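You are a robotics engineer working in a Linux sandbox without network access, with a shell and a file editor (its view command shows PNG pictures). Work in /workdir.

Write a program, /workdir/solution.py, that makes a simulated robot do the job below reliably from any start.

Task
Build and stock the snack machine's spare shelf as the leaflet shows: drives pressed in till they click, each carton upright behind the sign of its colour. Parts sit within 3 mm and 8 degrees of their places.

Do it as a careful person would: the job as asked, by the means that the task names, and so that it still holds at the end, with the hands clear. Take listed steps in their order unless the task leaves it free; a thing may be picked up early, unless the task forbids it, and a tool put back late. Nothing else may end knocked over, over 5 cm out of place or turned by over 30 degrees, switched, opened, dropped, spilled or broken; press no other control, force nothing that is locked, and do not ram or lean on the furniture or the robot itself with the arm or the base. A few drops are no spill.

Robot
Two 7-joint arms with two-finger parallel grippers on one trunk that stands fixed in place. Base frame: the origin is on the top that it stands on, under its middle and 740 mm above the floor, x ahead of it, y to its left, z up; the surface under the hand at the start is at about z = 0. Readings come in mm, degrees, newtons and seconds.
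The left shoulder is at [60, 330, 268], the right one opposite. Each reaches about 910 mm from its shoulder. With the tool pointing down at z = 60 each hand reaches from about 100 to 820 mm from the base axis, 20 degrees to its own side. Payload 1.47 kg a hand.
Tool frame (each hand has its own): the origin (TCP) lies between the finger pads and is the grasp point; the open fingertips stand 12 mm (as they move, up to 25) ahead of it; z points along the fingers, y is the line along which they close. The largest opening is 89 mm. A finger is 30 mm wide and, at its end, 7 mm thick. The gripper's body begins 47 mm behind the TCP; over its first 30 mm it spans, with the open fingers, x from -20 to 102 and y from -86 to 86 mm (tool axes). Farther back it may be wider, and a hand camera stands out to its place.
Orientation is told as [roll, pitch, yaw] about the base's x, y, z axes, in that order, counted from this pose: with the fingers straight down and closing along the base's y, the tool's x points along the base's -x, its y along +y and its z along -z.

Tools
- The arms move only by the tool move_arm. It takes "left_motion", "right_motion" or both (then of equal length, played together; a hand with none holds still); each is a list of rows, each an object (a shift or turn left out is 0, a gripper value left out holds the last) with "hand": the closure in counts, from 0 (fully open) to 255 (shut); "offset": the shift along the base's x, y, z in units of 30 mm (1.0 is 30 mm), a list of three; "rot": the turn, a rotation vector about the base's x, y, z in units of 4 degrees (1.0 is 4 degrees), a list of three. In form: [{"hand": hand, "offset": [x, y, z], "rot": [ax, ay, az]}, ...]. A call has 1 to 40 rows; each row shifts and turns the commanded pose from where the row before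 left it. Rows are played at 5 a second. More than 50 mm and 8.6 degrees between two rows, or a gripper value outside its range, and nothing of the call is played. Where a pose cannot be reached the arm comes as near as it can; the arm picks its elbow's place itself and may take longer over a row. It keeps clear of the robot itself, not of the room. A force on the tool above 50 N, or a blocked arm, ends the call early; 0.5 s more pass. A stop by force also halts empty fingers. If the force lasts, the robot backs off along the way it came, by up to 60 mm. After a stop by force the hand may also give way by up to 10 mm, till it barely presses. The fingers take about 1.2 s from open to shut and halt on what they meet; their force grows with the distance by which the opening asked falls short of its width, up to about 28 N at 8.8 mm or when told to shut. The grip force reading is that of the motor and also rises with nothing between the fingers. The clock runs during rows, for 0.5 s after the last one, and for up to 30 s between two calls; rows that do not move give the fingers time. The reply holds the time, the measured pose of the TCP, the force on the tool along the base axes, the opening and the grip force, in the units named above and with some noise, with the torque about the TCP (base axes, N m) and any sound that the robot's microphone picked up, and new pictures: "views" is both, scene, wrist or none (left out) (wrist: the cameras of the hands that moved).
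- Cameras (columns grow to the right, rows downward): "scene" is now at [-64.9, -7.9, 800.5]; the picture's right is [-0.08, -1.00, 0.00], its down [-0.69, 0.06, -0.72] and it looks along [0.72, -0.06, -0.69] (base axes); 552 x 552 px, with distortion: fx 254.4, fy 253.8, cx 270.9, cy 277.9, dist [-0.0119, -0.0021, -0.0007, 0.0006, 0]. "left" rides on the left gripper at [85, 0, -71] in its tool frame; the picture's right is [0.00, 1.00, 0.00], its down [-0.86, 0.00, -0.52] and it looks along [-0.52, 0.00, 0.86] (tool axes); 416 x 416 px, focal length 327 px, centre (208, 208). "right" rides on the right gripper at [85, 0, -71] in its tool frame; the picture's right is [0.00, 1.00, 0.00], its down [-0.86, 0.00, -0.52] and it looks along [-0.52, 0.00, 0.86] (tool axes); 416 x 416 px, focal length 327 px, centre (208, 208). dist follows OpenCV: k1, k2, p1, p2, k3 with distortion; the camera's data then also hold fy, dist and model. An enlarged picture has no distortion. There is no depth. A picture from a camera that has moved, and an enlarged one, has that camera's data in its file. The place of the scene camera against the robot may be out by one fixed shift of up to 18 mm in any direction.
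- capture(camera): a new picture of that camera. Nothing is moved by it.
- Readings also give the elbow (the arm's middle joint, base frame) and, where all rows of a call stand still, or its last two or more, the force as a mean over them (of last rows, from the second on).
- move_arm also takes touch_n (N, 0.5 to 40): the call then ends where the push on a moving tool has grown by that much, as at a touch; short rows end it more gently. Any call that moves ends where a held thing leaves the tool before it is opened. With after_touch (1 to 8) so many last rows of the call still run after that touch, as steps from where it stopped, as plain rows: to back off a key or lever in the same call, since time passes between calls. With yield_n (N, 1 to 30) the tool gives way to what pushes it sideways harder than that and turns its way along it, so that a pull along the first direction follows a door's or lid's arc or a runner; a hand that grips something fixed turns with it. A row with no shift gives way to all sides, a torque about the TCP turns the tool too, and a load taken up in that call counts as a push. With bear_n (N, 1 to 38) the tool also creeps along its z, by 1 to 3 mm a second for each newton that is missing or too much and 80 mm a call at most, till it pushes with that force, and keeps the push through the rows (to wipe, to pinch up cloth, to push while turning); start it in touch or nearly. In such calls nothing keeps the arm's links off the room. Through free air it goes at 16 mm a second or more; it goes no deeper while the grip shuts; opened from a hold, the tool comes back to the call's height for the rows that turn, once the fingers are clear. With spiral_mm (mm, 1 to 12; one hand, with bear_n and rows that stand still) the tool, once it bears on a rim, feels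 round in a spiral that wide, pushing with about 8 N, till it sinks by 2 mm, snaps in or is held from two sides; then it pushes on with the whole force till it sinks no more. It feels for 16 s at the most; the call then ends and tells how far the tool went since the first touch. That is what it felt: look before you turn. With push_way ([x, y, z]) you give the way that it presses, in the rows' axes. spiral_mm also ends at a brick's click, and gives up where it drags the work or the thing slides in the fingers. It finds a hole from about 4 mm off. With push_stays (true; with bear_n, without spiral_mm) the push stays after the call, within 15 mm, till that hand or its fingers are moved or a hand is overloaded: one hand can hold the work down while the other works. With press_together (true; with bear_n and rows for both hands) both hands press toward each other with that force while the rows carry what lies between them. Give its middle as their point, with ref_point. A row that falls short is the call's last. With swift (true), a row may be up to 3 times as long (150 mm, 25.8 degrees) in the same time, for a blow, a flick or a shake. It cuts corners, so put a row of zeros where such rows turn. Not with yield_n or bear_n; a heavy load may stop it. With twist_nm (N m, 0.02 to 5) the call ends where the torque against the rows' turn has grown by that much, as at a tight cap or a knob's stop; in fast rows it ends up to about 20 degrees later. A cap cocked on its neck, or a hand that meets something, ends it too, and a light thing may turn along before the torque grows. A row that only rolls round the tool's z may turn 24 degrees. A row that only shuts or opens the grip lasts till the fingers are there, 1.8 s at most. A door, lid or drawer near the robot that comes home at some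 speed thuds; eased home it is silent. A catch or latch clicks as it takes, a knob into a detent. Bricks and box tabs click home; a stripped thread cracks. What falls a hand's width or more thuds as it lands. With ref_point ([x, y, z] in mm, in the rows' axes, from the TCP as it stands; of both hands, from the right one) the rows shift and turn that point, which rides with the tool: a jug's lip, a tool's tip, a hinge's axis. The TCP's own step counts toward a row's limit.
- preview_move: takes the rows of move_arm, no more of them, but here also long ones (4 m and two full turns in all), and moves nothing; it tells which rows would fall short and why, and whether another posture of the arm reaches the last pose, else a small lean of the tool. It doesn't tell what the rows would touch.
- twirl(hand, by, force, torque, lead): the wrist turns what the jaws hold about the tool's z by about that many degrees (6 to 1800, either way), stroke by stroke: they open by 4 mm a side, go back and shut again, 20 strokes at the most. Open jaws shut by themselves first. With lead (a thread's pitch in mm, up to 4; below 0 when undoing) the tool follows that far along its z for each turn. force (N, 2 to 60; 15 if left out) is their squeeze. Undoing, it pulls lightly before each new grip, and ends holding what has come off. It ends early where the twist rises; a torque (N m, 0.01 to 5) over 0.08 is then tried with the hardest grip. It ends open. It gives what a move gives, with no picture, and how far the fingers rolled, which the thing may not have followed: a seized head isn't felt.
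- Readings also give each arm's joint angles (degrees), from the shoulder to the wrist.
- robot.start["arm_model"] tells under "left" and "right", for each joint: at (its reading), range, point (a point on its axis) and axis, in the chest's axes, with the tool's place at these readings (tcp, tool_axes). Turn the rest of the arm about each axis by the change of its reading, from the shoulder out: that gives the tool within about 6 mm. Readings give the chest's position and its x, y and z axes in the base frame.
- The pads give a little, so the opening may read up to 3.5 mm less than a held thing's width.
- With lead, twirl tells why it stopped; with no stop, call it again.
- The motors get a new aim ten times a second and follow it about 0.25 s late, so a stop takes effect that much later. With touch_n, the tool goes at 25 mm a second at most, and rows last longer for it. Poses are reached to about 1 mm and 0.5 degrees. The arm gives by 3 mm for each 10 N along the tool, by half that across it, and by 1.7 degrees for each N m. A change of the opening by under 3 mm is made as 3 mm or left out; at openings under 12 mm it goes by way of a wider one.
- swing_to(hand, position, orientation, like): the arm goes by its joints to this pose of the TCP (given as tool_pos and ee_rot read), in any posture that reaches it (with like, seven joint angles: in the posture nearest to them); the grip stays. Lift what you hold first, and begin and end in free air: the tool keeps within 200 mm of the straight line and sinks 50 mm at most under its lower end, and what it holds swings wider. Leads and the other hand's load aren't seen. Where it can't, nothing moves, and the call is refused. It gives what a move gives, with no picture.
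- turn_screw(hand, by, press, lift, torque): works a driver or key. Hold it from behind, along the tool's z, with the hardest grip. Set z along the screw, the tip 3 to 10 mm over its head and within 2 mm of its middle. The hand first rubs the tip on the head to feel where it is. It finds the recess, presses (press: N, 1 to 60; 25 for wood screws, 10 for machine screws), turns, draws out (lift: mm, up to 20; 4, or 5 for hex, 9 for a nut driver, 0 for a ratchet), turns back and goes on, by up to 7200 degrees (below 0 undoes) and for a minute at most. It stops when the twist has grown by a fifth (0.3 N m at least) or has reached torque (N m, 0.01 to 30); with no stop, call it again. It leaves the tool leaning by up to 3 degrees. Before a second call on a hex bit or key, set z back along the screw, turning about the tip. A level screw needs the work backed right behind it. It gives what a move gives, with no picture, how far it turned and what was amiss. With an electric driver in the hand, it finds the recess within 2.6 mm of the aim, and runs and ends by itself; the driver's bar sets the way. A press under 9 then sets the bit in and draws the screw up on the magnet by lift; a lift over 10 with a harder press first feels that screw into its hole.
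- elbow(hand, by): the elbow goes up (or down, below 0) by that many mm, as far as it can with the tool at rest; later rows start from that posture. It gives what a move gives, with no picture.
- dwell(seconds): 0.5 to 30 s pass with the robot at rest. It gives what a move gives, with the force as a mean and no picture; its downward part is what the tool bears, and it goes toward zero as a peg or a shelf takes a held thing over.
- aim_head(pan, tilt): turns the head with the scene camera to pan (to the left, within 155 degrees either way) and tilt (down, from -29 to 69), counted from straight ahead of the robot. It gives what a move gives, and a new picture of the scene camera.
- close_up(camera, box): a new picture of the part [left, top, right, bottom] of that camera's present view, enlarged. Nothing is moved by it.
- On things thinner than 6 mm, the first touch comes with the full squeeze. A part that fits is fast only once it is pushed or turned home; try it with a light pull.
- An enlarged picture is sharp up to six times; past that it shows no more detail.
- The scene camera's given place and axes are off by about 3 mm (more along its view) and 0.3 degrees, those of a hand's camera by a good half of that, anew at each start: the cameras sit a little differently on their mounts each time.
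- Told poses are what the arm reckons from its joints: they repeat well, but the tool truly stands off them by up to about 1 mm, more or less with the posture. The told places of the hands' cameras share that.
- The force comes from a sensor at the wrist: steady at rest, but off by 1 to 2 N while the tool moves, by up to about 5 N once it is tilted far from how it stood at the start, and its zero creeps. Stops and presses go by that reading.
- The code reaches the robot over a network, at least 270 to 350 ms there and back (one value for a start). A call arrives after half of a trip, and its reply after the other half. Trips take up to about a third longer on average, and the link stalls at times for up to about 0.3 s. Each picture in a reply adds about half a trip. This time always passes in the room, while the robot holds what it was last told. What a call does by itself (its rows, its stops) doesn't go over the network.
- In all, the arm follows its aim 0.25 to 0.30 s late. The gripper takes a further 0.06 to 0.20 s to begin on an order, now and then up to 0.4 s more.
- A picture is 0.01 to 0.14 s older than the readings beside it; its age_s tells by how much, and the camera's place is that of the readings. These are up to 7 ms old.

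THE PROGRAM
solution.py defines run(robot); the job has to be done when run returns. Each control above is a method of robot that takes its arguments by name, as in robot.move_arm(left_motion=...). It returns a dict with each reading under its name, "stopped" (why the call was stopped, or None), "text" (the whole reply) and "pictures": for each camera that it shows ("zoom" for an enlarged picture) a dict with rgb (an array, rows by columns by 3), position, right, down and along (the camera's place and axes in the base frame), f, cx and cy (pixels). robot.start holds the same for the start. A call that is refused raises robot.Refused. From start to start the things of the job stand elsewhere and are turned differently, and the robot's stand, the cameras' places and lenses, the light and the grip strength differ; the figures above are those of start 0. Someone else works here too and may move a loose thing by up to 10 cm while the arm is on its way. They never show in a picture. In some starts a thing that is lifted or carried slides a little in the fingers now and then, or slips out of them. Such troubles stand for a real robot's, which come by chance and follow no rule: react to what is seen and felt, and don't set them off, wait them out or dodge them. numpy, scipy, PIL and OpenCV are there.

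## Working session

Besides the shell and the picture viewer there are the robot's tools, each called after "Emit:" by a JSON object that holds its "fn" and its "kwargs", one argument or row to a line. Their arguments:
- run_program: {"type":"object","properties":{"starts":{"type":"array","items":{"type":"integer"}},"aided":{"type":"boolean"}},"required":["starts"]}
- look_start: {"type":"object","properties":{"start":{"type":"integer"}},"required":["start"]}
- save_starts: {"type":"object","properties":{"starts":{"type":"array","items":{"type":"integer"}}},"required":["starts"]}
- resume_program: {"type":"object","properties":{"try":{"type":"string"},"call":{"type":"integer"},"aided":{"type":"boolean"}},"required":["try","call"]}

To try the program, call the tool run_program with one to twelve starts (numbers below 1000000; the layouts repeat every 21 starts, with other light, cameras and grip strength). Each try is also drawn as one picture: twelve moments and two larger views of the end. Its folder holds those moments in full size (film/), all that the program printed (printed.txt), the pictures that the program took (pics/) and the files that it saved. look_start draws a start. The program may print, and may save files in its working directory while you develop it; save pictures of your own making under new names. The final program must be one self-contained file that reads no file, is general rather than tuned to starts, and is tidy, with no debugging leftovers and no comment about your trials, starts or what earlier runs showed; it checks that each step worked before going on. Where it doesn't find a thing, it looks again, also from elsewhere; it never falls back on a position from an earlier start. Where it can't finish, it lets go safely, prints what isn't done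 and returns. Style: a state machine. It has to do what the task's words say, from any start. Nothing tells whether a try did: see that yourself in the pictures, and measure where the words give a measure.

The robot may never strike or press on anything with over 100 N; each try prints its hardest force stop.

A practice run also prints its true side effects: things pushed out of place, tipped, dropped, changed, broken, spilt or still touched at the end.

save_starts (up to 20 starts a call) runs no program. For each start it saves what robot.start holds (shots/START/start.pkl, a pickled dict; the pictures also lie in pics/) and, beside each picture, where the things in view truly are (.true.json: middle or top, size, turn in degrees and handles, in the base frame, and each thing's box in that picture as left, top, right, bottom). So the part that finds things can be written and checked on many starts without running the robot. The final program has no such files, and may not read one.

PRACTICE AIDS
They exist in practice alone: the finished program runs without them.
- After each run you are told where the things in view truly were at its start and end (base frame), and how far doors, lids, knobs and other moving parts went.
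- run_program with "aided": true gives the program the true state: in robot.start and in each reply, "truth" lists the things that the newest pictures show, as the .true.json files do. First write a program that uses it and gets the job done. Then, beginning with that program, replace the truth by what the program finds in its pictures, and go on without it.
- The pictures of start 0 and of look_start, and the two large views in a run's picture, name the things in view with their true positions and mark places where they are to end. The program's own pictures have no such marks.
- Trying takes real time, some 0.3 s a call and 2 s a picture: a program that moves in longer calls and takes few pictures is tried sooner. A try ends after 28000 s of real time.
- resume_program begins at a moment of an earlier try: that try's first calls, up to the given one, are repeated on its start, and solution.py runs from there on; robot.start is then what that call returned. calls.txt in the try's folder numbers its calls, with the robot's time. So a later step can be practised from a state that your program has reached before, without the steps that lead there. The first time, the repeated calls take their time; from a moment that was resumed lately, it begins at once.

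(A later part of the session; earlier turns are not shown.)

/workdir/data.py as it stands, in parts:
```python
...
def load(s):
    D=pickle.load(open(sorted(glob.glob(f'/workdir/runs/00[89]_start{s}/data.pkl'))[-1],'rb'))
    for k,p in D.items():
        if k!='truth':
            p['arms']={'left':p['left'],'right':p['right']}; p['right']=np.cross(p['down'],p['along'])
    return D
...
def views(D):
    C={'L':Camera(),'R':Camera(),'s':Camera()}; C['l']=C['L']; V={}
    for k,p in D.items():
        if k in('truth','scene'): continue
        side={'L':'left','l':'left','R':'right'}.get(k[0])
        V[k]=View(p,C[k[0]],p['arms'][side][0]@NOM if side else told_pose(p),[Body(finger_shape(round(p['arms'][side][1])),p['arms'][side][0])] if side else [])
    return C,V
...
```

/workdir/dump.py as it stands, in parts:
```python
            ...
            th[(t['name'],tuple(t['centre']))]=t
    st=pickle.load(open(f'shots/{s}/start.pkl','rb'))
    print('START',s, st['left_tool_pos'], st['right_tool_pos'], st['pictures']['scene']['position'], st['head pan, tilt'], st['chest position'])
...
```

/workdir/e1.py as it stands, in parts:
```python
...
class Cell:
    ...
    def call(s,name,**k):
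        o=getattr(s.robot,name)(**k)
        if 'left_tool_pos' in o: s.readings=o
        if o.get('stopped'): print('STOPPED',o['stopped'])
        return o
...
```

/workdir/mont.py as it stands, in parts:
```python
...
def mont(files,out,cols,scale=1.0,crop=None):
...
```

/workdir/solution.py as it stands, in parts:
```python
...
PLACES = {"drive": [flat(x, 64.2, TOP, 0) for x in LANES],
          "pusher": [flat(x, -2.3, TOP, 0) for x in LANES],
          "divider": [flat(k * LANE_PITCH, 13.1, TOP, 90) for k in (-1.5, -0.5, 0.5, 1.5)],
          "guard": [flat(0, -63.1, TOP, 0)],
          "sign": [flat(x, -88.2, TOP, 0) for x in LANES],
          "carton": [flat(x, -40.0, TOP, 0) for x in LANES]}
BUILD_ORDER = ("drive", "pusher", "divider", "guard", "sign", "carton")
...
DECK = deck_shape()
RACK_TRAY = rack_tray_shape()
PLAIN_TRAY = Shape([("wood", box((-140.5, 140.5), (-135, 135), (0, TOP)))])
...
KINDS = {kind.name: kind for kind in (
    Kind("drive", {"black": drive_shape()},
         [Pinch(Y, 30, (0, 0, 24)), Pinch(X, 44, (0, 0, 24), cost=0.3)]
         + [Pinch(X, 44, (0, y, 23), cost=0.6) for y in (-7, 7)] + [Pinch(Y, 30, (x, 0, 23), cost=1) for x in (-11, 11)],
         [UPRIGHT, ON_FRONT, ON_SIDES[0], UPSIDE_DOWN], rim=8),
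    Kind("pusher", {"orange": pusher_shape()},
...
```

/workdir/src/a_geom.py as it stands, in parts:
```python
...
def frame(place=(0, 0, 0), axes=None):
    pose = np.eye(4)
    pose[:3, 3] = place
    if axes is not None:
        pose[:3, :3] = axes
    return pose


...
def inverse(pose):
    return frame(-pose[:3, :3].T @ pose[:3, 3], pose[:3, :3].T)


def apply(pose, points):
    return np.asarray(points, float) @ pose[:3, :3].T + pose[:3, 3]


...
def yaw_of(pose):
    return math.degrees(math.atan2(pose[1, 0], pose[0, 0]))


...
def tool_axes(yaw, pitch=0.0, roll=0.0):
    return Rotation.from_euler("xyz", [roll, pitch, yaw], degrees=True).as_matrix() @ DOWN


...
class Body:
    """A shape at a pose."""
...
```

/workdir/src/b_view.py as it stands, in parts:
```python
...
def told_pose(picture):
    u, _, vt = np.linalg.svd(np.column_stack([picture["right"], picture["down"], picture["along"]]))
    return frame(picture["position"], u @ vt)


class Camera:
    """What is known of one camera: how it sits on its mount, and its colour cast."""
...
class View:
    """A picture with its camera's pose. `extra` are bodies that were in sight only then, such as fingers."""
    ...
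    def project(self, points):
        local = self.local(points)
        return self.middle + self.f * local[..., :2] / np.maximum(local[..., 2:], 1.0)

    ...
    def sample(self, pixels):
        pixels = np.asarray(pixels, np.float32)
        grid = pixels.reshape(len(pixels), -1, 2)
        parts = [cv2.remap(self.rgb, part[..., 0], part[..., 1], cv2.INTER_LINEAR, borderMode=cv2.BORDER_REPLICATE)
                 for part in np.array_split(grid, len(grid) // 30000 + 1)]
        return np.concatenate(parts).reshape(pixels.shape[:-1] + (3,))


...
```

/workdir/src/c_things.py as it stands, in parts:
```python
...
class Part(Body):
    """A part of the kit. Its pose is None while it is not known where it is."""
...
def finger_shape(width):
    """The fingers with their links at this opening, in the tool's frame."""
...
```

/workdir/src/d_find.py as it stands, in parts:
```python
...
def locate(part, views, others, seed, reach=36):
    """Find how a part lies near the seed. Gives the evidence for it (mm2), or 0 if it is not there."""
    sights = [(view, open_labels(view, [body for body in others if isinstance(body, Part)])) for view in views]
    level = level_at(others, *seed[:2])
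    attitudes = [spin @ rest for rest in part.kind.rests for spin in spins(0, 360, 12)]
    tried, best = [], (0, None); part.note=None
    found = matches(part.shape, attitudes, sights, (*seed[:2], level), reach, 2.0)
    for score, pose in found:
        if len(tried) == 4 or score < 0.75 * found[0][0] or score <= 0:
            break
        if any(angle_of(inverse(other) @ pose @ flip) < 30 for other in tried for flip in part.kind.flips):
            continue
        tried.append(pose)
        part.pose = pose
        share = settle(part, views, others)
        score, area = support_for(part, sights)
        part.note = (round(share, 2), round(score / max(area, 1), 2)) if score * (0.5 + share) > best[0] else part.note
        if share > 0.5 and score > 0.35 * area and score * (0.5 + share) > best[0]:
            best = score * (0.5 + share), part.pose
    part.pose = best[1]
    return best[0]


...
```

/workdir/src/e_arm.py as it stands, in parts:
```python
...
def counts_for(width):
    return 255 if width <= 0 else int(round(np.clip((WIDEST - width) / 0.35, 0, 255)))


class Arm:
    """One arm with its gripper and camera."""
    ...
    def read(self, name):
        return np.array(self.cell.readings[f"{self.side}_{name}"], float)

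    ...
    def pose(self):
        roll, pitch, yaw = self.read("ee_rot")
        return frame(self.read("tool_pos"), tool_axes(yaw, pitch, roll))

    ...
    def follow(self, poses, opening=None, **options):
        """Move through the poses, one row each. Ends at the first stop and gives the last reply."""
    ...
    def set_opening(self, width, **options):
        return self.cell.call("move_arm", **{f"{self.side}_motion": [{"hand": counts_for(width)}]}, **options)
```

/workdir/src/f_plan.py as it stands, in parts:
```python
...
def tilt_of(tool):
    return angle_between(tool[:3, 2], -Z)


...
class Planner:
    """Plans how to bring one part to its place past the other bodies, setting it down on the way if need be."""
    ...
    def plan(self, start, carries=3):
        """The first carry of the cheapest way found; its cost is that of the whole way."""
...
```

```bash
cd /workdir && cat src/e_arm.py src/f_plan.py
```

```text
# ---------------------------------------------------------------- the arms

class Chain:
    """Kinematics of one arm, from the model that the robot tells."""

    def __init__(self, model, chest):
        self.at, self.range = np.array(model["at"]), np.array(model["range"])
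        self.points = apply(chest, model["point"])
        self.axes = np.array([unit(chest[:3, :3] @ axis) for axis in np.array(model["axis"])])
        self.tool = chest @ frame(model["tcp"], Rotation.from_matrix(np.array(model["tool_axes"]).T).as_matrix())
        self.shoulder, self.sense = self.points[0], np.sign(self.axes[0, 2])

    def forward(self, angles):
        axes, place = np.eye(3), np.zeros(3)
        points, lines = np.empty((7, 3)), np.empty((7, 3))
        for joint in range(7):
            points[joint], lines[joint] = axes @ self.points[joint] + place, axes @ self.axes[joint]
            axes = axes @ turn(self.axes[joint], angles[joint] - self.at[joint])
            place = points[joint] - axes @ self.points[joint]
        return frame(place, axes) @ self.tool, points, lines

    def bearing(self, pose):
        """Direction from the shoulder to the wrist, in degrees."""
        wrist = apply(pose, (0, 0, -230)) - self.shoulder
        return math.degrees(math.atan2(wrist[1], wrist[0]))

    def solve(self, pose, swivel=0.0):
        """Joint angles for a tool pose with the elbow up, or None."""
        if np.linalg.norm(apply(pose, (0, 0, -230)) - self.shoulder) > 800:
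            return None
        angles = np.array([self.sense * self.bearing(pose) - swivel, 20, swivel, 95, 0, 75, 0.0])
        tool = self.forward(angles)[0]
        angles[6] = -self.sense * wrap(heading(pose) - heading(tool))
        free = [0, 1, 3, 4, 5, 6]
        for _ in range(25):
            tool, points, lines = self.forward(angles)
            error = np.concatenate([pose[:3, 3] - tool[:3, 3], 200 * cv2.Rodrigues(pose[:3, :3] @ tool[:3, :3].T)[0][:, 0]])
            if np.linalg.norm(error) < 0.5:
                angles[6] = wrap(angles[6])
                inside = (angles > self.range[:, 0] + 4) & (angles < self.range[:, 1] - 4)
                return angles if inside[:6].all() and abs(angles[6]) < 168 and angles[3] > 30 else None
            slopes = np.hstack([np.cross(lines, tool[:3, 3] - points), 200 * lines]).T[:, free]
            step = np.degrees(np.linalg.solve(slopes.T @ slopes + 60 * np.eye(6), slopes.T @ error))
            angles[free] += step * min(1.0, 25 / np.abs(step).max())
            angles[3] = max(angles[3], 26)
        return None

    def links(self, angles):
        """Points along the upper arm, the forearm and the wrist."""
        tool, points, _ = self.forward(angles)
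        joints = [points[1], points[3], points[4], apply(tool, (0, 0, -230))]
        return np.vstack([np.linspace(a, b, 9)[1:] for a, b in zip(joints, joints[1:])])


def lean_of(pose):
    """The rotation that takes a tool pointing straight down to this one's direction."""
    return aligning(-Z, pose[:3, 2])


def heading(pose):
    """The tool's yaw once its lean is taken out."""
    return yaw_of(lean_of(pose).T @ pose[:3, :3] @ DOWN)


def straight(start, end, step=45.0, spin=None):
    """Poses on the straight way from start to end; `spin` is the turn about the vertical, if not the short one."""
    spin = wrap(heading(end) - heading(start)) if spin is None else spin
    leans = rotvec(lean_of(start)), rotvec(lean_of(end))

    def poses(count):
        return [frame(start[:3, 3] * (1 - s) + end[:3, 3] * s,
                      cv2.Rodrigues(leans[0] * (1 - s) + leans[1] * s)[0] @ tool_axes(heading(start) + spin * s))
                for s in np.linspace(0, 1, count + 1)]

    trial = poses(8)
    turning = 8 * max(angle_of(a[:3, :3].T @ b[:3, :3]) for a, b in zip(trial, trial[1:]))
    return poses(max(1, math.ceil(max(np.linalg.norm(end[:3, 3] - start[:3, 3]) / step, turning / 8.3))))[1:]


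def looking_at(point, distance, yaw, pitch):
    """The tool pose whose camera has the point in its middle."""
    axes = tool_axes(yaw, pitch)
    return frame(np.asarray(point, float) - axes @ (CAMERA_PLACE + CAMERA_ALONG * distance), axes)


def counts_for(width):
    return 255 if width <= 0 else int(round(np.clip((WIDEST - width) / 0.35, 0, 255)))


class Arm:
    """One arm with its gripper and camera."""

    def __init__(self, cell, side):
        self.cell, self.side = cell, side
        start = cell.robot.start
        self.chain = Chain(start["arm_model"][side], frame(start["chest position"], np.array(start["chest axes"]).T))
        self.sign = 1 if side == "left" else -1
        self.aim = self.pose  # the commanded pose, which the arm settles around
        self.mount = np.eye(4)
        self.held, self.hold = None, None  # the part in the fingers and its pose in the tool's frame

    def read(self, name):
        return np.array(self.cell.readings[f"{self.side}_{name}"], float)

    @property
    def pose(self):
        roll, pitch, yaw = self.read("ee_rot")
        return frame(self.read("tool_pos"), tool_axes(yaw, pitch, roll))

    @property
    def width(self):
        return float(self.read("gripper_width"))

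    def strain(self, pose, leaflet):
        """What it costs the arm to hold this pose; infinite if it is out of reach or too near the leaflet."""
        angles = self.chain.solve(pose)
        if angles is None:
            return math.inf
        gap = leaflet.shape.gap(apply(inverse(leaflet.pose), self.chain.links(angles)), 100)
        return math.inf if gap < 68 else max(0, 45 - angles[3]) / 20 + (100 - gap) / 50

    def spin_to(self, pose):
        """The turn about the vertical to this pose that keeps the last joint within its range."""
        short = wrap(heading(pose) - heading(self.aim))
        angles = self.chain.solve(pose)
        last = angles[6] if angles is not None else self.sign * (heading(pose) - self.chain.bearing(pose)) % 360 - 180
        wanted = self.sign * (last - self.read("joint angles")[6]) + self.chain.bearing(pose) - self.chain.bearing(self.aim)
        return short + 360 * round((wanted - short) / 360)

    def rows(self, poses):
        return [{"offset": ((b[:3, 3] - a[:3, 3]) / 30).tolist(),
                 "rot": (np.degrees(rotvec(b[:3, :3] @ a[:3, :3].T)) / 4).tolist()}
                for a, b in zip([self.aim] + poses, poses)]

    def arrived(self, aim, trust=0.2):
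        """Keep the estimate of the commanded pose in step with the measured one."""
        pose = self.pose
        off = np.concatenate([pose[:3, 3] - aim[:3, 3], rotvec(pose[:3, :3] @ aim[:3, :3].T)])
        self.aim = frame(aim[:3, 3] + trust * off[:3], cv2.Rodrigues(trust * off[3:])[0] @ aim[:3, :3])

    def follow(self, poses, opening=None, **options):
        """Move through the poses, one row each. Ends at the first stop and gives the last reply."""
        views = options.pop("views", None)
        for first in range(0, len(poses), 40):
            part = poses[first:first + 40]
            rows = self.rows(part)
            if opening is not None:
                rows[0]["hand"] = counts_for(opening)
            if views and first + 40 >= len(poses):
                options["views"] = views
            reply = self.cell.call("move_arm", **{f"{self.side}_motion": rows}, **options)
            if reply["stopped"] or np.linalg.norm(self.pose[:3, 3] - part[-1][:3, 3]) > 5:
                self.aim = self.pose
            else:
                self.arrived(part[-1])
            if reply["stopped"]:
                break
        return reply

    def move(self, pose, step=45.0, **options):
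        return self.follow(straight(self.aim, pose, step), **options)

    def set_opening(self, width, **options):
        return self.cell.call("move_arm", **{f"{self.side}_motion": [{"hand": counts_for(width)}]}, **options)


# ---------------------------------------------------------------- planning

class Relief:
    """The heights of bodies over the table, on a grid of 1 mm."""

    CORNER, SIZE = np.array([0, -850]), np.array([950, 1700])

    def __init__(self, bodies):
        self.heights, self.widened = np.zeros(self.SIZE, np.float32), {}
        for body in bodies:
            for corners, planes in zip(body.shape.corners, body.shape.planes):
                self.add(apply(body.pose, corners), planes @ inverse(body.pose))

    def add(self, corners, planes):
        low = np.clip(np.floor(corners[:, :2].min(0) - self.CORNER), 0, self.SIZE - 1).astype(int)
        high = np.clip(np.ceil(corners[:, :2].max(0) - self.CORNER), 0, self.SIZE - 1).astype(int) + 1
        x, y = np.ogrid[low[0]:high[0], low[1]:high[1]]
        top = np.full(high - low, corners[:, 2].max())
        for a, b, c, d in planes[planes[:, 2] > 0.2]:
            top = np.minimum(top, -(a * (x + self.CORNER[0]) + b * (y + self.CORNER[1]) + d) / c)
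        under = np.zeros(high - low, np.uint8)
        paint(under, (corners[:, :2] - self.CORNER - low)[:, ::-1], 1)
        patch = self.heights[low[0]:high[0], low[1]:high[1]]
        np.maximum(patch, top * under, out=patch, casting="unsafe")

    def under(self, points, margin):
        """The greatest height within this margin of each point."""
        if margin not in self.widened:
            outline = cv2.MORPH_ELLIPSE if margin < 10 else cv2.MORPH_RECT
            self.widened[margin] = cv2.dilate(self.heights, cv2.getStructuringElement(outline, (2 * margin + 1,) * 2))
        cells = np.clip(points[:, :2] - self.CORNER + 0.5, 0, self.SIZE - 1).astype(int)
        return self.widened[margin][cells[:, 0], cells[:, 1]]

    def room(self, points, margin):
        return float((points[:, 2] - self.under(points, margin)).min())

    def tightness(self, points):
        """What it costs to bring these points down from above; infinite if they would touch something."""
        cost = math.inf
        for margin, price in ((1, 2.5), (3, 0.7), (5, 0.25), (9, 0.0)):
            if self.room(points, margin) < 1.5:
                break
            cost = price
        return cost


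class Hold:
    """A way to hold a part: `tool` is the tool's pose in the part's frame."""

    def __init__(self, tool, width, cost):
        self.tool, self.width, self.cost = tool, width, cost

    def opening(self, gap):
        return round(min(max(self.width + 2 * gap, 13), WIDEST))


@functools.cache
def holds_for(kind):
    """Pinches all round each pair of faces, with their cost: small or lopsided contacts cost more."""
    holds, middle = [], next(iter(kind.shapes.values())).centre
    for index, ranges, dislike in kind.faces:
        axis, width, centre = np.eye(3)[index], round(np.ptp(ranges[index])), ranges.mean(1)
        lines = [np.arange(a + 0.5, b, 1.0) if k != index else centre[k:k + 1] for k, (a, b) in enumerate(ranges)]
        face = np.stack(np.meshgrid(*lines), -1).reshape(-1, 3) - centre
        for angle in range(0, 360, 10):
            ahead = turn(axis, angle) @ (Y if index == 2 else -Z)
            aside = np.cross(axis, ahead)
            along, across = face @ ahead, face @ aside
            for offset in np.array([0, -0.3, 0.3, -0.7, 0.7]) * min(across.max(), 60):
                strip = np.abs(across - offset) < 14
                for depth in (9, 14, 20, 27):
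                    tip = along[strip].min() + depth
                    touch = face[strip & (along < tip - 1)]
                    if len(touch) < 60 or tip > along.max() + 6:
                        continue
                    lopsided = abs((touch.mean(0) + centre - middle) @ aside)
                    place = centre + aside * offset + ahead * (tip - tip_length(width))
                    holds += [Hold(frame(place, np.column_stack([aside * side, axis * side, ahead])), width,
                                   dislike + 200 / len(touch) + lopsided / 20 + abs(offset) / 40) for side in (1, -1)]
    return holds


def tilt_of(tool):
    return angle_between(tool[:3, 2], -Z)


def way_out(tool):
    """The direction in which open fingers leave a part: as nearly upward as lies between them."""
    return unit(Z - tool[:3, 1] * tool[2, 1])


class Transfer:
    """One carry: an arm takes the part with a hold and puts it down at a pose, which may be its place."""

    def __init__(self, arm, hold, take_opening, leave_opening, target, cost):
        self.arm, self.hold, self.target, self.cost = arm, hold, target, cost
        self.take_opening, self.leave_opening = take_opening, leave_opening
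        self.final = False


class Planner:
    """Plans how to bring one part to its place past the other bodies, setting it down on the way if need be."""

    GOOD_ENOUGH, EXTRA_CARRY, STEEPEST = 4.0, 2.0, 72

    def __init__(self, part, arms, others, leaflet, goals, spots, shunned=()):
        self.part, self.arms, self.leaflet, self.goals = part, arms, leaflet, goals
        self.relief = Relief(others)
        self.holds = [hold for hold in holds_for(part.kind) if hold not in shunned]
        self.tools = np.array([hold.tool for hold in self.holds])
        self.costs = np.array([hold.cost for hold in self.holds])
        self.spots = spots
        self.known = {}

    def rough(self, pose, comfort):
        """For each hold, the cost of its tilt with the part at this pose."""
        tilts = np.degrees(np.arccos(np.clip(-self.tools[:, :3, 2] @ pose[2, :3], -1, 1)))
        askew = np.abs(self.tools[:, :3, 1] @ pose[2, :3])
        return np.where((tilts < self.STEEPEST) & (askew < 0.6), (tilts / comfort) ** 2, np.inf)

    def clears_part(self, pose, tool, hold, opening):
        """Whether the gripper gets to and from the hold without brushing the part itself."""
        shape, out = self.part.shape, way_out(tool) @ pose[:3, :3]
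        fingers, shut = (apply(hold.tool, finger_shape(width).skin) for width in (opening, hold.width + 2))
        return (shape.gap(shut, 3) > 0.3 and shape.gap(apply(hold.tool, HAND.skin), 3) > 1
                and HAND.gap(apply(inverse(hold.tool), shape.skin), 3) > 1
                and all(shape.gap(fingers + out * rise, 3) > 1.5 for rise in (0, 6, 12, 20, 30, 45)))

    def room_for(self, pose, hold, gaps):
        """The cost and the opening for the gripper to be at the part at this pose."""
        key = (pose.tobytes(), hold, gaps)
            tool, options = pose @ hold.tool, []
            for gap, price in gaps:
                points = apply(tool, gripper_points(hold.width, hold.opening(gap)))
                if abs(tool[2, 1]) > 0.05:
                    points = np.vstack([points, points + 30 * way_out(tool)])
                options.append((price + self.relief.tightness(points), hold.opening(gap)))
            self.known[key] = next((option for option in sorted(options) if option[0] < math.inf
                                    and self.clears_part(pose, tool, hold, option[1])), (math.inf, None))

    def reach_cost(self, arm, pose, hold, rise):
        key = (pose.tobytes(), hold, arm, rise)
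            tool = pose @ hold.tool
            self.known[key] = arm.strain(tool, self.leaflet)
            if self.known[key] < math.inf:
                self.known[key] = max(self.known[key], arm.strain(shifted(tool, Z * rise), self.leaflet))

    def transfer(self, start, targets, comfort, limit=math.inf):
        """The cheapest carry from a pose to one of the targets, if there is one below the limit."""
        best, taking = None, self.costs + self.rough(start, 35)
        bounds = np.array([taking + self.rough(target, comfort) for target in targets])
        for which, index in zip(*np.unravel_index(np.argsort(bounds, axis=None), bounds.shape)):
            hold, target, cost = self.holds[index], targets[which], bounds[which, index]
            if cost >= limit:
                break
            take, take_opening = self.room_for(start, hold, ((8, 0), (4, 0.6)))
            if cost + take >= limit:
                continue
            leave, leave_opening = self.room_for(target, hold, ((6, 0), (3.5, 0.2)))
            for arm in self.arms:
                total = cost + take + leave + (0.0 if arm.sign * (start[1, 3] - target[1, 3]) > 0 else 0.5)
                if total < limit:
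                    total += self.reach_cost(arm, start, hold, 70)
                if total < limit:
                    total += self.reach_cost(arm, target, hold, self.part.kind.rim + 30)
                if total < limit:
                    best, limit = Transfer(arm, hold, take_opening, leave_opening, target, total), total - 0.02
        return best

    def stages(self, axes):
        """Poses with these axes, turned every way, on the free spots."""
        for x, y in self.spots:
            level = float(self.relief.under(np.array([[x, y]]), 1)[0])
            poses = [resting(self.part.shape, spin @ axes, x, y, level) for spin in spins(0, 360, 30)]
            feet = np.vstack([apply(pose, self.part.shape.vertices) for pose in poses])
            if level <= TRAY_TOP and np.ptp([*self.relief.under(feet, 12), *self.relief.under(feet, 1), level]) < 1:
                yield poses

    def plan(self, start, carries=3):
        """The first carry of the cheapest way found; its cost is that of the whole way."""
        best = self.transfer(start, self.goals, 15, 12)
        if best:
            best.final = True
        if carries == 1 or self.part.kind.thin or best and best.cost < self.GOOD_ENOUGH:
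            return best
        rests = sorted(self.part.kind.rests + [ON_BACK, ON_SIDES[1]], key=lambda rest: -rest[2] @ start[2, :3])
        options = [(UPRIGHT, 1)] + [(rests[0], carries - 1)] * (rests[0] is not UPRIGHT and carries > 2)
        options += [(rest, 2) for rest in self.part.kind.rests[1:3] if carries > 2 and rest is not rests[0]]
        for axes, further in options:
            found = 0
            for poses in itertools.islice(self.stages(axes), 40):
                first = self.transfer(start, poses, 35, (best.cost if best else 30) - self.EXTRA_CARRY - 0.5)
                rest = first and self.plan(first.target, further)
                if rest and (not best or first.cost + rest.cost + self.EXTRA_CARRY < best.cost):
                    best, first.cost = first, first.cost + rest.cost + self.EXTRA_CARRY
                found += bool(rest)
                if found == (5 if further == 1 else 2):
                    break
            if best and best.cost < 11:
                break
        return best
```

```bash
cd /workdir && cat lib.py data.py t6.py sim.py mk.sh mont.py; cat e1.py | head -80
```

```text
import glob,os
exec('\n'.join(open(f).read() for f in sorted(glob.glob(os.path.dirname(os.path.abspath(__file__))+'/src/*.py'))))
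import pickle,json
from mont import mont
def draw(view,outlines,scale=2,gamma=1):
    im=cv2.resize(np.clip(255*(view.rgb/255)**gamma,0,255).astype(np.uint8)[:,:,::-1],None,fx=scale,fy=scale,interpolation=cv2.INTER_CUBIC)
    for o in outlines:
        ok=(o.strength>0.15)&(np.linalg.norm(o.found-o.pixels,axis=1)<1.5)
        for p,k in zip(o.pixels,ok):
            q=((p+0.5)*scale-0.5)*16
            cv2.circle(im,(int(q[0]),int(q[1])),16,(0,255,255) if k else (255,0,255),-1,cv2.LINE_AA,4)
    return im
from lib import *
STARTS=[1,2,3,4,5,6,7,8,9,10,11,12,13,14,15,18]
def load(s):
    D=pickle.load(open(sorted(glob.glob(f'/workdir/runs/00[89]_start{s}/data.pkl'))[-1],'rb'))
    for k,p in D.items():
        if k!='truth':
            p['arms']={'left':p['left'],'right':p['right']}; p['right']=np.cross(p['down'],p['along'])
    return D
NOM=frame((85,0,-70.5),np.column_stack([Y,np.cross(CAMERA_ALONG,Y),CAMERA_ALONG]))
def views(D):
    C={'L':Camera(),'R':Camera(),'s':Camera()}; C['l']=C['L']; V={}
    for k,p in D.items():
        if k in('truth','scene'): continue
        side={'L':'left','l':'left','R':'right'}.get(k[0])
        V[k]=View(p,C[k[0]],p['arms'][side][0]@NOM if side else told_pose(p),[Body(finger_shape(round(p['arms'][side][1])),p['arms'][side][0])] if side else [])
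    return C,V
def truth(D,name): return [t for t in D['truth'] if name in t['name']]
LC=np.uint8([(255,0,255),(90,120,90),(130,170,200),(0,120,255),(0,0,220),(0,220,0),(255,60,0),(120,100,0),(20,20,20),(255,255,255),(128,128,128)])
from data import *
import time,sys
def survey(s):
    D=load(s); C,V=views(D); t0=time.time()
    S=[(V[k],open_labels(V[k],[])) for k in ('s0','s1','s2')]
    deck=Body(DECK,matches(DECK,spins(0,360,4),S[:2],(500,0,3.5),(170,330),4)[0][1],'deck'); seen=deck.pose
    deck.pose=matches(DECK,spins(yaw_of(deck.pose)-6,yaw_of(deck.pose)+7,1.5),[(V['L1'],open_labels(V['L1'],[]))],(*deck.pose[:2,3],3.5),40,2)[0][1]
    a=[calibrate(C[c],ON_MOUNT,[V[c+k] for k in '012'],deck,LYING_FLAT,[TABLE],[V[c+k].extra[0].pose for k in '012']) for c in 'RL']
    C['s'].mount=inverse(S[0][0].told)@shifted(S[0][0].told,deck.pose[:3,3]-seen[:3,3])
    a.append(calibrate(C['s'],ON_HEAD,[v for v,_ in S],deck,spread(*[.01]*6),[TABLE]))
    S=[(V[k],open_labels(V[k],[deck])) for k in ('s0','s1','s2')]
    trays=[]
    for sh,y,ks in ((PLAIN_TRAY,330,['LA','LB']),(RACK_TRAY,-300,['RA'])):
        t=Body(sh,matches(PLAIN_TRAY,spins(-20,21,2),S[:2],(490,y,0),(120,220),4)[0][1],'tray'); p=t.pose
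        a.append(fit(t,[V[k] for k in ks],[TABLE,deck],LYING_FLAT,spans=(8,4,2))); trays.append(t); a.append(np.linalg.norm(t.pose[:3,3]-p[:3,3]))
    lf=Body(LEAFLET,resting(LEAFLET,np.eye(3),200,0,0),'leaflet')
    for reach in (150,30): lf.pose=matches(LEAFLET,spins(-24,25,3),S[2:],(*lf.centre[:2],0),reach,5)[0][1]
    p=lf.pose; a.append(fit(lf,[V['s2']],[TABLE],LYING_FLAT,spans=(10,6,3))); a.append(np.linalg.norm(lf.pose[:3,3]-p[:3,3]))
    p=lf.pose; a.append(fit(lf,[V['leaf']],[TABLE],LYING_FLAT,spans=(6,3))); a.append(np.linalg.norm(lf.pose[:3,3]-p[:3,3]))
    print(s,np.round(a,2),lf.pose[:2,3].round(),round(yaw_of(lf.pose)),read_lanes(V['leaf'],lf),[(t.pose[:2,3].round(1)) for t in trays],'t %.1f'%(time.time()-t0))
    return {k:C[k].mount for k in 'LRs'},deck.pose,[t.pose for t in trays],lf.pose
if __name__=='__main__':
    np.set_printoptions(suppress=True,linewidth=200)
    pickle.dump({s:survey(s) for s in STARTS},open('cal.pkl','wb'))
from data import *
import time,sys
np.set_printoptions(suppress=True,precision=1,linewidth=170)
cal=pickle.load(open('cal.pkl','rb'))
class R: pass
def world(s):
    D=load(s); C,V=views(D); mounts,dp,tp,lp=cal[s]
    for k in mounts: C[k].mount=mounts[k]
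    deck=Body(DECK,dp,'deck'); trays=[Body(PLAIN_TRAY,tp[0],'tray'),Body(RACK_TRAY,tp[1],'rack')]; lf=Body(LEAFLET,lp,'leaflet')
    known=[TABLE,deck,lf]+trays; parts=[]; vs=[V['LA'],V['LB']]; notes=[]
    for kn,col,lab,h,n in [('carton',c,c,70,1) for c in LANE_COLOURS]+[('pusher','orange','orange',35,3),('drive','black','dark',30,3)]:
        bad=[]
        while n:
            S=[(v,open_labels(v,[deck,lf]+parts)) for v in vs]
            seeds=[p for p in blobs(S,lab,h,200) if all(np.linalg.norm(p-b)>20 for b in bad)]
            if not seeds: print('MISSING',kn); break
            p=Part(KINDS[kn],col); e=locate(p,vs,known+parts,seeds[0]); notes.append((kn[0],p.note))
            if not e or p.pose[0,3]<330: bad.append(seeds[0]); notes.append('X'); continue
            parts.append(p); n-=1
    for kn,cols in (('divider',['steel']*4),('guard',['white']),('sign',['blue','green','red'])):
        for slot,col in zip(RACKS[kn],cols):
            p=Part(KINDS[kn],col,trays[1].pose@slot); parts.append(p)
    return D,V,deck,trays,lf,parts,notes
if __name__=='__main__':
    W={}
    for s in STARTS:
        D,V,deck,trays,lf,parts,notes=world(s); print(s,' '.join(str(n) if n=='X' else '%s%s'%(n[0],'%.2f/%.2f'%n[1] if n[1] else '') for n in notes))
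        W[s]=(deck.pose,[t.pose for t in trays],lf.pose,[(p.kind.name,p.colour,p.pose) for p in parts])
    pickle.dump(W,open('worlds.pkl','wb'))
#!/bin/bash
cat src/*.py $1 > solution.py
import sys,cv2,numpy as np
def mont(files,out,cols,scale=1.0,crop=None):
    ims=[]
    for f in files:
        im=cv2.imread(f) if isinstance(f,str) else f
        if crop: im=im[crop[1]:crop[3],crop[0]:crop[2]]
        if scale!=1: im=cv2.resize(im,None,fx=scale,fy=scale,interpolation=cv2.INTER_CUBIC if scale>1 else cv2.INTER_AREA)
        ims.append(im)
    h=max(i.shape[0] for i in ims);w=max(i.shape[1] for i in ims)
    rows=(len(ims)+cols-1)//cols
    M=np.zeros((rows*h,cols*w,3),np.uint8)
    for k,i in enumerate(ims):
        M[(k//cols)*h:(k//cols)*h+i.shape[0],(k%cols)*w:(k%cols)*w+i.shape[1]]=i
    cv2.imwrite(out,M)
if __name__=='__main__':
    mont(sys.argv[4:],sys.argv[1],int(sys.argv[2]),float(sys.argv[3]))
import pickle, time
class Cell:
    def __init__(s,robot): s.robot=robot; s.readings=robot.start
    def call(s,name,**k):
        o=getattr(s.robot,name)(**k)
        if 'left_tool_pos' in o: s.readings=o
        if o.get('stopped'): print('STOPPED',o['stopped'])
        return o
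def run(robot):
    c=Cell(robot); L,R=Arm(c,'left'),Arm(c,'right'); D={}; truth={}
    def keep(n,o,cam):
        p=o['pictures'][cam]; D[n]=p
        for a in (L,R): p[a.side]=(a.pose,a.width)
        for t in o.get('truth',[]): truth[(t['name'],tuple(t['centre']))]=t
    def go(a,T,n=None):
        o=a.follow(straight(a.aim,T,spin=a.spin_to(T)),views='wrist' if n else None)
        e=np.linalg.norm(a.pose[:3,3]-T[:3,3])
        if e>3: print('short',n,e,a.read('joint angles'))
        if n: keep(n,o,a.side)
    th={t['name']:t for t in robot.start['truth']}
    deck=np.array(th['snack shelf deck']['centre']); gy=th['front guard']['centre'][1]
    park={a:frame((420,a.sign*430,370),tool_axes(a.sign*60)) for a in (L,R)}
    for a in (L,R): go(a,park[a])
    keep('scene',c.call('aim_head',pan=0,tilt=57),'scene')
    for n,b in (('s0',[85,165,285,365]),('s1',[255,165,455,365]),('s2',[150,210,400,460])):
        keep(n,c.call('close_up',camera='scene',box=b),'zoom')
    P=(520,gy+610,20)
    go(L,looking_at((520,gy+660,20),440,90,15),'LA')
    go(L,looking_at((450,gy+610,20),440,180,12),'LB')
    go(L,looking_at((230,deck[1]*0.8+50,100),400,180,-15),'leaf')
    go(L,looking_at(deck,290,170,0),'L0')
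    go(L,looking_at(deck,290,90,22),'L1')
    go(L,looking_at(deck,290,10,0),'L2')
    go(L,park[L])
    go(R,looking_at((490,gy-30,20),350,-90,10),'RA')
    go(R,looking_at(deck,290,-150,5),'R0')
    go(R,looking_at(deck,290,-70,22),'R1')
    go(R,looking_at(deck,290,10,0),'R2')
    D['truth']=list(truth.values())
    pickle.dump(D,open('data.pkl','wb'))
```

View /workdir/start0/pics/000_scene.png

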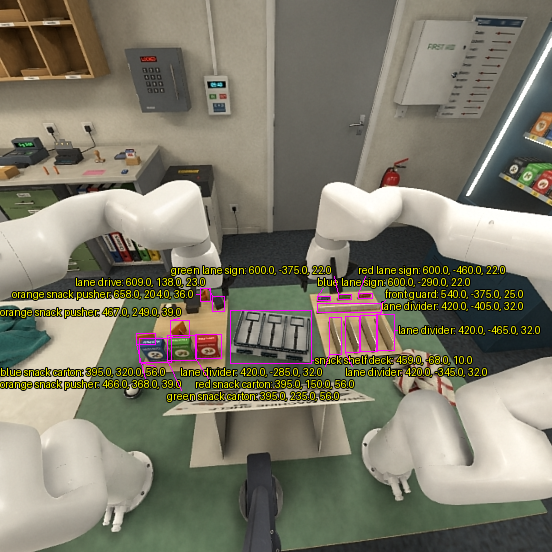

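```bash
cd /workdir && ls -t v | head -40; cat > t15.py <<'EOF'
from data import *
D=load(1); C,V=views(D); cal=pickle.load(open('cal.pkl','rb'))
for k in cal[1][0]: C[k].mount=cal[1][0][k]
lf=cal[1][3]
a,u=np.meshgrid(np.arange(-210,210,.4),np.arange(297,0,-.4))
v=V['leaf']; im=v.sample(v.project(apply(lf@BOARD,np.stack([a,u,0*u],-1))))
cv2.imwrite('v/leafrect.png',np.clip(im,0,255).astype(np.uint8)[:,:,::-1])
EOF
python t15.py; ls runs; python -c "
import pickle
s=pickle.load(open('shots/0/start.pkl','rb')); print(s.keys()); print(s['text'][:1500] if 'text' in s else '')"
```

```text
a.png
b.png
s.png
l.png
002_start1
003_start0
004_start0
005_start0
006_start0
007_start0
008_start12
008_start14
008_start15
008_start2
009_start1
009_start10
009_start11
009_start13
009_start18
009_start3
009_start4
009_start5
009_start6
009_start7
009_start8
009_start9
dict_keys(['stopped', 'text', 'time', 'left_tool_pos', 'left_ee_rot', 'left_force', 'left_wrist_torque', 'left_gripper_width', 'left_grasp_force', 'left_joint angles', 'left_elbow', 'right_tool_pos', 'right_ee_rot', 'right_force', 'right_wrist_torque', 'right_gripper_width', 'right_grasp_force', 'right_joint angles', 'right_elbow', 'chest position', 'chest axes', 'head pan, tilt', 'pictures', 'arm_model'])
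time: 0.0
left_tool_pos: [375.5, 110.9, 324.7]
left_ee_rot: [0.0, 0.0, 0.0]
left_force: [0.0, 0.0, 0.0]
left_wrist_torque: [0.0, 0.0, 0.0]
left_gripper_width: 88.8
left_grasp_force: 0.0
left_joint angles: [60.7, -20.1, -21.7, 119.6, -7.4, 79.2, -138.3]
left_elbow: [50.2, 387.0, 559.8]
right_tool_pos: [417.2, -199.9, 292.4]
right_ee_rot: [0.0, 0.0, 0.0]
right_force: [0.0, 0.0, 0.0]
right_wrist_torque: [0.0, 0.0, 0.0]
right_gripper_width: 88.8
right_grasp_force: 0.0
right_joint angles: [80.1, -31.4, -48.1, 124.4, -23.3, 78.7, -138.7]
right_elbow: [77.1, -457.9, 536.0]
chest position: [0.1, 0.2, 268.1]
chest axes: [[1.0, -0.0004, 0.0], [0.0004, 1.0, 0.0], [0.0, 0.0, 1.0]]
head pan, tilt: [-4.8, 43.7]
```

View /workdir/v/leafrect.png

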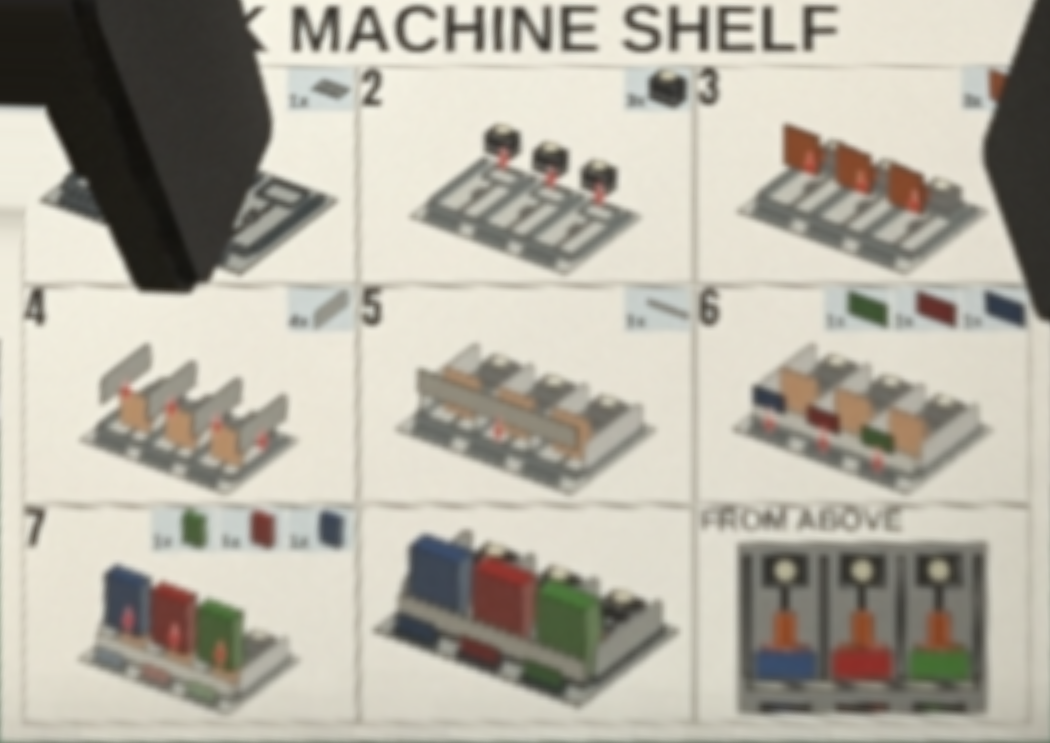

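```bash
cd /workdir && sed -i 's/; part.note=None//; /part.note = /d; s/if share > 0.5 and score > 0.35/if share > 0.58 and score > 0.35/' src/d_find.py && cat > dry.py <<'EOF'
from data import *
import time,sys
np.set_printoptions(suppress=True,precision=1,linewidth=170)
W=pickle.load(open('worlds.pkl','rb'))
class C: pass
def dry(s,verbose=True):
    c=C(); c.robot=C(); c.robot.start=c.readings=pickle.load(open(f'shots/{s}/start.pkl','rb'))
    arms=[Arm(c,'left'),Arm(c,'right')]
    dp,tp,lp,pl=W[s]
    deck=Body(DECK,dp,'deck'); trays=[Body(PLAIN_TRAY,tp[0],'tray'),Body(RACK_TRAY,tp[1],'rack')]; lf=Body(LEAFLET,lp,'leaflet')
    parts=[Part(KINDS[k],col,p) for k,col,p in pl]
    lanes=['blue','red','green']
    print('start',s,'deck',dp[:2,3],round(yaw_of(dp)),'leaflet',lp[:2,3])
    for kn in BUILD_ORDER:
        free=list(range(len(PLACES[kn])))
        while any(p.kind.name==kn and p.place is None for p in parts):
            t0=time.time(); best=None
            for p in [p for p in parts if p.kind.name==kn and p.place is None]:
                idx=[lanes.index(p.colour)] if kn in('sign','carton') else free
                goals=[dp@PLACES[kn][i]@f for i in idx for f in p.kind.flips]
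                spots=sorted(itertools.product(range(340,680,25),range(-500,600,25)),key=lambda q:np.hypot(q[0]-480,q[1]-tp[0][1,3]+60))
                pl_=Planner(p,arms,[deck,lf]+trays+[q for q in parts if q is not p],lf,goals,spots)
                t=pl_.plan(p.pose)
                if t and (not best or t.cost<best[1].cost): best=(p,t,goals,idx)
                if best and best[1].cost<4: break
            if not best: print('  NO PLAN',kn); 
            if not best: 
                for p in parts:
                    if p.kind.name==kn and p.place is None: p.place=1
                break
            p,t,goals,idx=best
            if verbose or t.cost>5: print('  %-13s %s up%s -> %s %s cost %.1f w%d open %d/%d tilt %.0f/%.0f  tcp%s t %.1f'%(p.name,p.centre,(p.pose[2,:3]).round(1),'goal' if t.final else t.target[:3,3],t.arm.side,t.cost,t.hold.width,t.take_opening,t.leave_opening,tilt_of(p.pose@t.hold.tool),tilt_of(t.target@t.hold.tool),t.hold.tool[:3,3],time.time()-t0))
            p.pose=t.target
            if t.final:
                k=[i for i,g in enumerate(goals) if g is t.target][0]//len(p.kind.flips); p.place=idx[k]
                if idx is free: free.pop(k)
if __name__=='__main__':
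    for s in sys.argv[2:]: dry(int(s),sys.argv[1]=='v')
EOF
timeout 500 python dry.py v 1 2
```

```text
start 1 deck [501.8   6.5] 9 leaflet [271.6  29.7]
  drive         [589.7 249.8  27.5] up[ 0. -0.  1.] -> goal left cost 0.8 w30 open 46/42 tilt 0/0  tcp[ 0.   0.  38.4] t 4.7
  drive         [589.7 335.   27.5] up[ 0. -0.  1.] -> goal left cost 0.7 w30 open 46/42 tilt 0/0  tcp[ 0.   0.  38.4] t 2.8
  drive         [606.  435.9  23. ] up[-0.  1.  0.] -> [565. 300.   8.] left cost 7.2 w44 open 60/56 tilt 40/50  tcp[ 0.  19.5 33.3] t 2.8
  drive         [565.  300.   27.5] up[0. 0. 1.] -> goal left cost 1.0 w30 open 46/42 tilt 0/0  tcp[ 0.   0.  38.4] t 0.5
  pusher        [459.8 247.8  39.1] up[ 0. -0.  1.] -> goal left cost 2.4 w5 open 21/17 tilt 10/10  tcp[ -8.5 -17.6  79.6] t 1.1
  pusher        [506.2 421.2  39.1] up[-0. -0.  1.] -> goal left cost 1.0 w5 open 21/17 tilt 0/0  tcp[  0.  -17.6  72.5] t 0.4
  pusher        [504.1 334.7  39.1] up[-0. -0.  1.] -> goal left cost 1.6 w5 open 21/17 tilt 10/10  tcp[  6.6 -17.6  68.8] t 0.6
  divider       [ 420.1 -184.7   32. ] up[0. 0. 1.] -> goal right cost 0.3 w3 open 19/15 tilt 0/0  tcp[ 0.   0.  45.1] t 0.2
  divider       [ 420.1 -244.7   32. ] up[0. 0. 1.] -> goal right cost 0.3 w3 open 19/15 tilt 0/0  tcp[ 0.   0.  45.1] t 0.2
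  divider       [ 420.  -304.7   32. ] up[0. 0. 1.] -> goal right cost 0.5 w3 open 19/15 tilt 0/0  tcp[ 0.   0.  45.1] t 0.3
  divider       [ 420.  -364.7   32. ] up[0. 0. 1.] -> goal right cost 0.9 w3 open 19/15 tilt 0/0  tcp[ 0.   0.  45.1] t 0.4
  guard         [ 540.  -274.7   25. ] up[ 0. -0.  1.] -> goal right cost 0.7 w4 open 20/13 tilt 0/0  tcp[ 0.   0.  44.2] t 0.3
  blue sign     [ 600.1 -189.7   22. ] up[ 0. -0.  1.] -> goal right cost 3.0 w3 open 19/15 tilt 0/0  tcp[ 0.   0.  38.1] t 0.8
  green sign    [ 600.  -274.7   22. ] up[ 0. -0.  1.] -> goal right cost 3.0 w3 open 19/15 tilt 0/0  tcp[ 0.   0.  38.1] t 0.7
  red sign      [ 600.  -359.7   22. ] up[ 0. -0.  1.] -> goal right cost 3.0 w3 open 19/15 tilt 0/0  tcp[ 0.   0.  38.1] t 0.7
  red carton    [394.9 249.9  55.5] up[0. 0. 1.] -> goal left cost 0.8 w30 open 46/42 tilt 0/0  tcp[ 0.   0.  92.4] t 0.4
  green carton  [394.5 334.9  55.5] up[0. 0. 1.] -> goal left cost 2.4 w30 open 46/42 tilt 10/10  tcp[-20.5   0.   94.5] t 3.0
  blue carton   [394.6 419.4  55.5] up[-0.  0.  1.] -> goal left cost 0.7 w30 open 46/42 tilt 0/0  tcp[ 0.   0.  92.4] t 0.3
start 2 deck [495.5 -88.4] 179 leaflet [277.6 -43.2]
  drive         [591.7 319.6  27.5] up[0. 0. 1.] -> goal left cost 0.6 w30 open 46/42 tilt 0/0  tcp[ 0.   0.  38.4] t 0.3
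  drive         [591.4 149.   27.5] up[-0.  0.  1.] -> goal left cost 0.9 w30 open 46/42 tilt 0/0  tcp[ 0.   0.  38.4] t 0.6
  drive         [591.6 234.3  27.5] up[-0. -0.  1.] -> goal left cost 1.8 w44 open 60/56 tilt 10/10  tcp[ 0.  -3.9 39.1] t 3.6
  pusher        [607.7  51.4  31.1] up[0. 0. 1.] -> goal left cost 0.5 w5 open 21/17 tilt 0/0  tcp[  0.  -17.6  72.5] t 44.4
  pusher        [479.7 245.   39.1] up[ 0. -0.  1.] -> goal left cost 0.5 w5 open 21/17 tilt 0/0  tcp[  0.  -17.6  72.5] t 23.6
  pusher        [688.5 329.   20. ] up[-0.  1. -0.] -> [490. 275.   8.] left cost 11.5 w23 open 39/35 tilt 20/70  tcp[ 0.  27.3 27.7] t 60.0
  pusher        [490.  275.   39.1] up[0. 0. 1.] -> goal left cost 0.9 w5 open 21/17 tilt 0/0  tcp[  0.  -17.6  72.5] t 0.1
  divider       [ 420.  -284.2   32. ] up[-0.  0.  1.] -> goal right cost 0.9 w3 open 19/15 tilt 0/0  tcp[ 0.   0.  45.1] t 0.4
  divider       [ 420.1 -344.2   32. ] up[-0.  0.  1.] -> goal right cost 0.9 w3 open 19/15 tilt 0/0  tcp[ 0.   0.  45.1] t 0.5
  divider       [ 420.1 -404.2   32. ] up[-0.  0.  1.] -> goal right cost 1.2 w3 open 19/15 tilt 0/0  tcp[ 0.   0.  52.1] t 0.4
  divider       [ 420.2 -464.2   32. ] up[-0.  0.  1.] -> goal right cost 5.7 w3 open 19/15 tilt 10/10  tcp[49.9  0.  65.2] t 2.0
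  guard         [ 540.1 -374.1   25. ] up[0. 0. 1.] -> goal right cost 2.2 w4 open 20/13 tilt 10/10  tcp[-5.2  0.  46.4] t 0.4
  green sign    [ 600.1 -374.    22. ] up[0. 0. 1.] -> goal right cost 2.2 w3 open 19/13 tilt 0/0  tcp[ 0.   0.  38.1] t 2.5
  red sign      [ 600.2 -459.    22. ] up[0. 0. 1.] -> goal right cost 4.5 w3 open 19/15 tilt 10/10  tcp[-4.7  0.  40.4] t 3.1
  NO PLAN sign
  red carton    [411.9 134.4  55.5] up[-0. -0.  1.] -> goal left cost 0.3 w30 open 46/42 tilt 0/0  tcp[ 0.   0.  92.4] t 0.1
  green carton  [400.2 227.6  55.5] up[0. 0. 1.] -> goal left cost 0.3 w30 open 46/42 tilt 0/0  tcp[ 0.   0.  92.4] t 0.1
  blue carton   [396.1 319.7  55.5] up[-0.  0.  1.] -> goal left cost 0.5 w30 open 46/42 tilt 0/0  tcp[ 0.   0.  92.4] t 0.1
```

```bash
cd /workdir && python - <<'EOF'
import re
s=open('src/e_arm.py').read()
s=s.replace('''        self.mount = np.eye(4)
        self.held, self.hold = None, None  # the part in the fingers and its pose in the tool's frame
''','''        self.rest = frame((420, self.sign * 430, 370), tool_axes(self.sign * 60))
        self.camera, self.bracket = Camera(), inverse(self.pose) @ told_pose(start["pictures"][side])
        self.held, self.grip = None, None  # the part in the fingers and its pose in the tool's frame
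''')
s=s.replace('''    def strain(self, pose, leaflet):''','''    @property
    def fingers(self):
        return Body(finger_shape(int(np.clip(round(self.width), 0, 89))), self.pose)

    @property
    def bulk(self):
        """Corners of the hand and of what it holds, in the tool's frame."""
        load = [apply(self.grip, self.held.shape.vertices)] if self.held else []
        return np.vstack([self.fingers.shape.vertices, HAND.vertices] + load)

    def strain(self, pose, leaflet):''')
s=s.replace('''        views = options.pop("views", None)
''','').replace('''            if views and first + 40 >= len(poses):
                options["views"] = views
''','')
s=s.replace('''    def set_opening(self, width, **options):
        return self.cell.call("move_arm", **{f"{self.side}_motion": [{"hand": counts_for(width)}]}, **options)
''','''    def set_opening(self, width):
        return self.cell.call("move_arm", **{f"{self.side}_motion": [{"hand": counts_for(width)}]})

    def look(self):
        picture = self.follow([self.aim], views="wrist")["pictures"][self.side]
        return View(picture, self.camera, self.pose @ self.bracket, [self.fingers])
''')
open('src/e_arm.py','w').write(s)
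EOF
cat > t16.py <<'EOF'
from data import *
D=load(2); C,V=views(D)
for k in ('scene','s0','s1','s2'):
    p=D[k]; print(k,p['rgb'].shape,{n:np.round(v,3) for n,v in p.items() if n not in('rgb','arms','left')})
mont([D[k]['rgb'][:,:,::-1] for k in ('scene','s0','s1','LB')],'v/a.png',2)
EOF
python t16.py
```

```text
Traceback (most recent call last):
  File "/workdir/t16.py", line 4, in <module>
    p=D[k]; print(k,p['rgb'].shape,{n:np.round(v,3) for n,v in p.items() if n not in('rgb','arms','left')})
                                      ~~~~~~~~^^^^^
numpy._core._exceptions._UFuncNoLoopError: ufunc 'multiply' did not contain a loop with signature matching types (dtype('<U6'), dtype('float64')) -> None
```

```bash
cd /workdir && sed -i "s/{n:np.round(v,3) for n,v in p.items() if n not in('rgb','arms','left')}/{n:(v if isinstance(v,str) else np.round(v,3)) for n,v in p.items() if n not in('rgb','arms','left')}/" t16.py && python t16.py
```

```text
scene (552, 552, 3) {'position': array([-8.010e+01, -1.000e-01,  7.801e+02]), 'right': array([-0.002, -1.   , -0.   ]), 'down': array([-0.838,  0.002, -0.546]), 'along': array([ 0.546, -0.001, -0.838]), 'f': np.float64(257.2), 'cx': np.float64(270.9), 'cy': np.float64(277.9), 'fy': np.float64(256.6), 'dist': array([-0.012, -0.002, -0.001,  0.001,  0.   ]), 'model': 'radial', 'age_s': np.float64(0.044)}
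s0 (552, 552, 3) {'position': array([-8.020e+01, -1.000e-01,  7.801e+02]), 'right': array([-0.002, -1.   ,  0.   ]), 'down': array([-0.838,  0.002, -0.546]), 'along': array([ 0.546, -0.001, -0.838]), 'f': np.float64(701.2), 'cx': np.float64(512.8), 'cy': np.float64(311.1), 'age_s': np.float64(0.049)}
s1 (552, 552, 3) {'position': array([-8.020e+01, -1.000e-01,  7.801e+02]), 'right': array([-0.002, -1.   ,  0.   ]), 'down': array([-0.838,  0.002, -0.546]), 'along': array([ 0.546, -0.001, -0.838]), 'f': np.float64(702.4), 'cx': np.float64(44.3), 'cy': np.float64(311.2), 'age_s': np.float64(0.034)}
s2 (552, 552, 3) {'position': array([-8.020e+01, -1.000e-01,  7.801e+02]), 'right': array([-0.002, -1.   ,  0.   ]), 'down': array([-0.838,  0.002, -0.546]), 'along': array([ 0.546, -0.001, -0.838]), 'f': np.float64(561.0), 'cx': np.float64(267.2), 'cy': np.float64(148.7), 'age_s': np.float64(0.049)}
```

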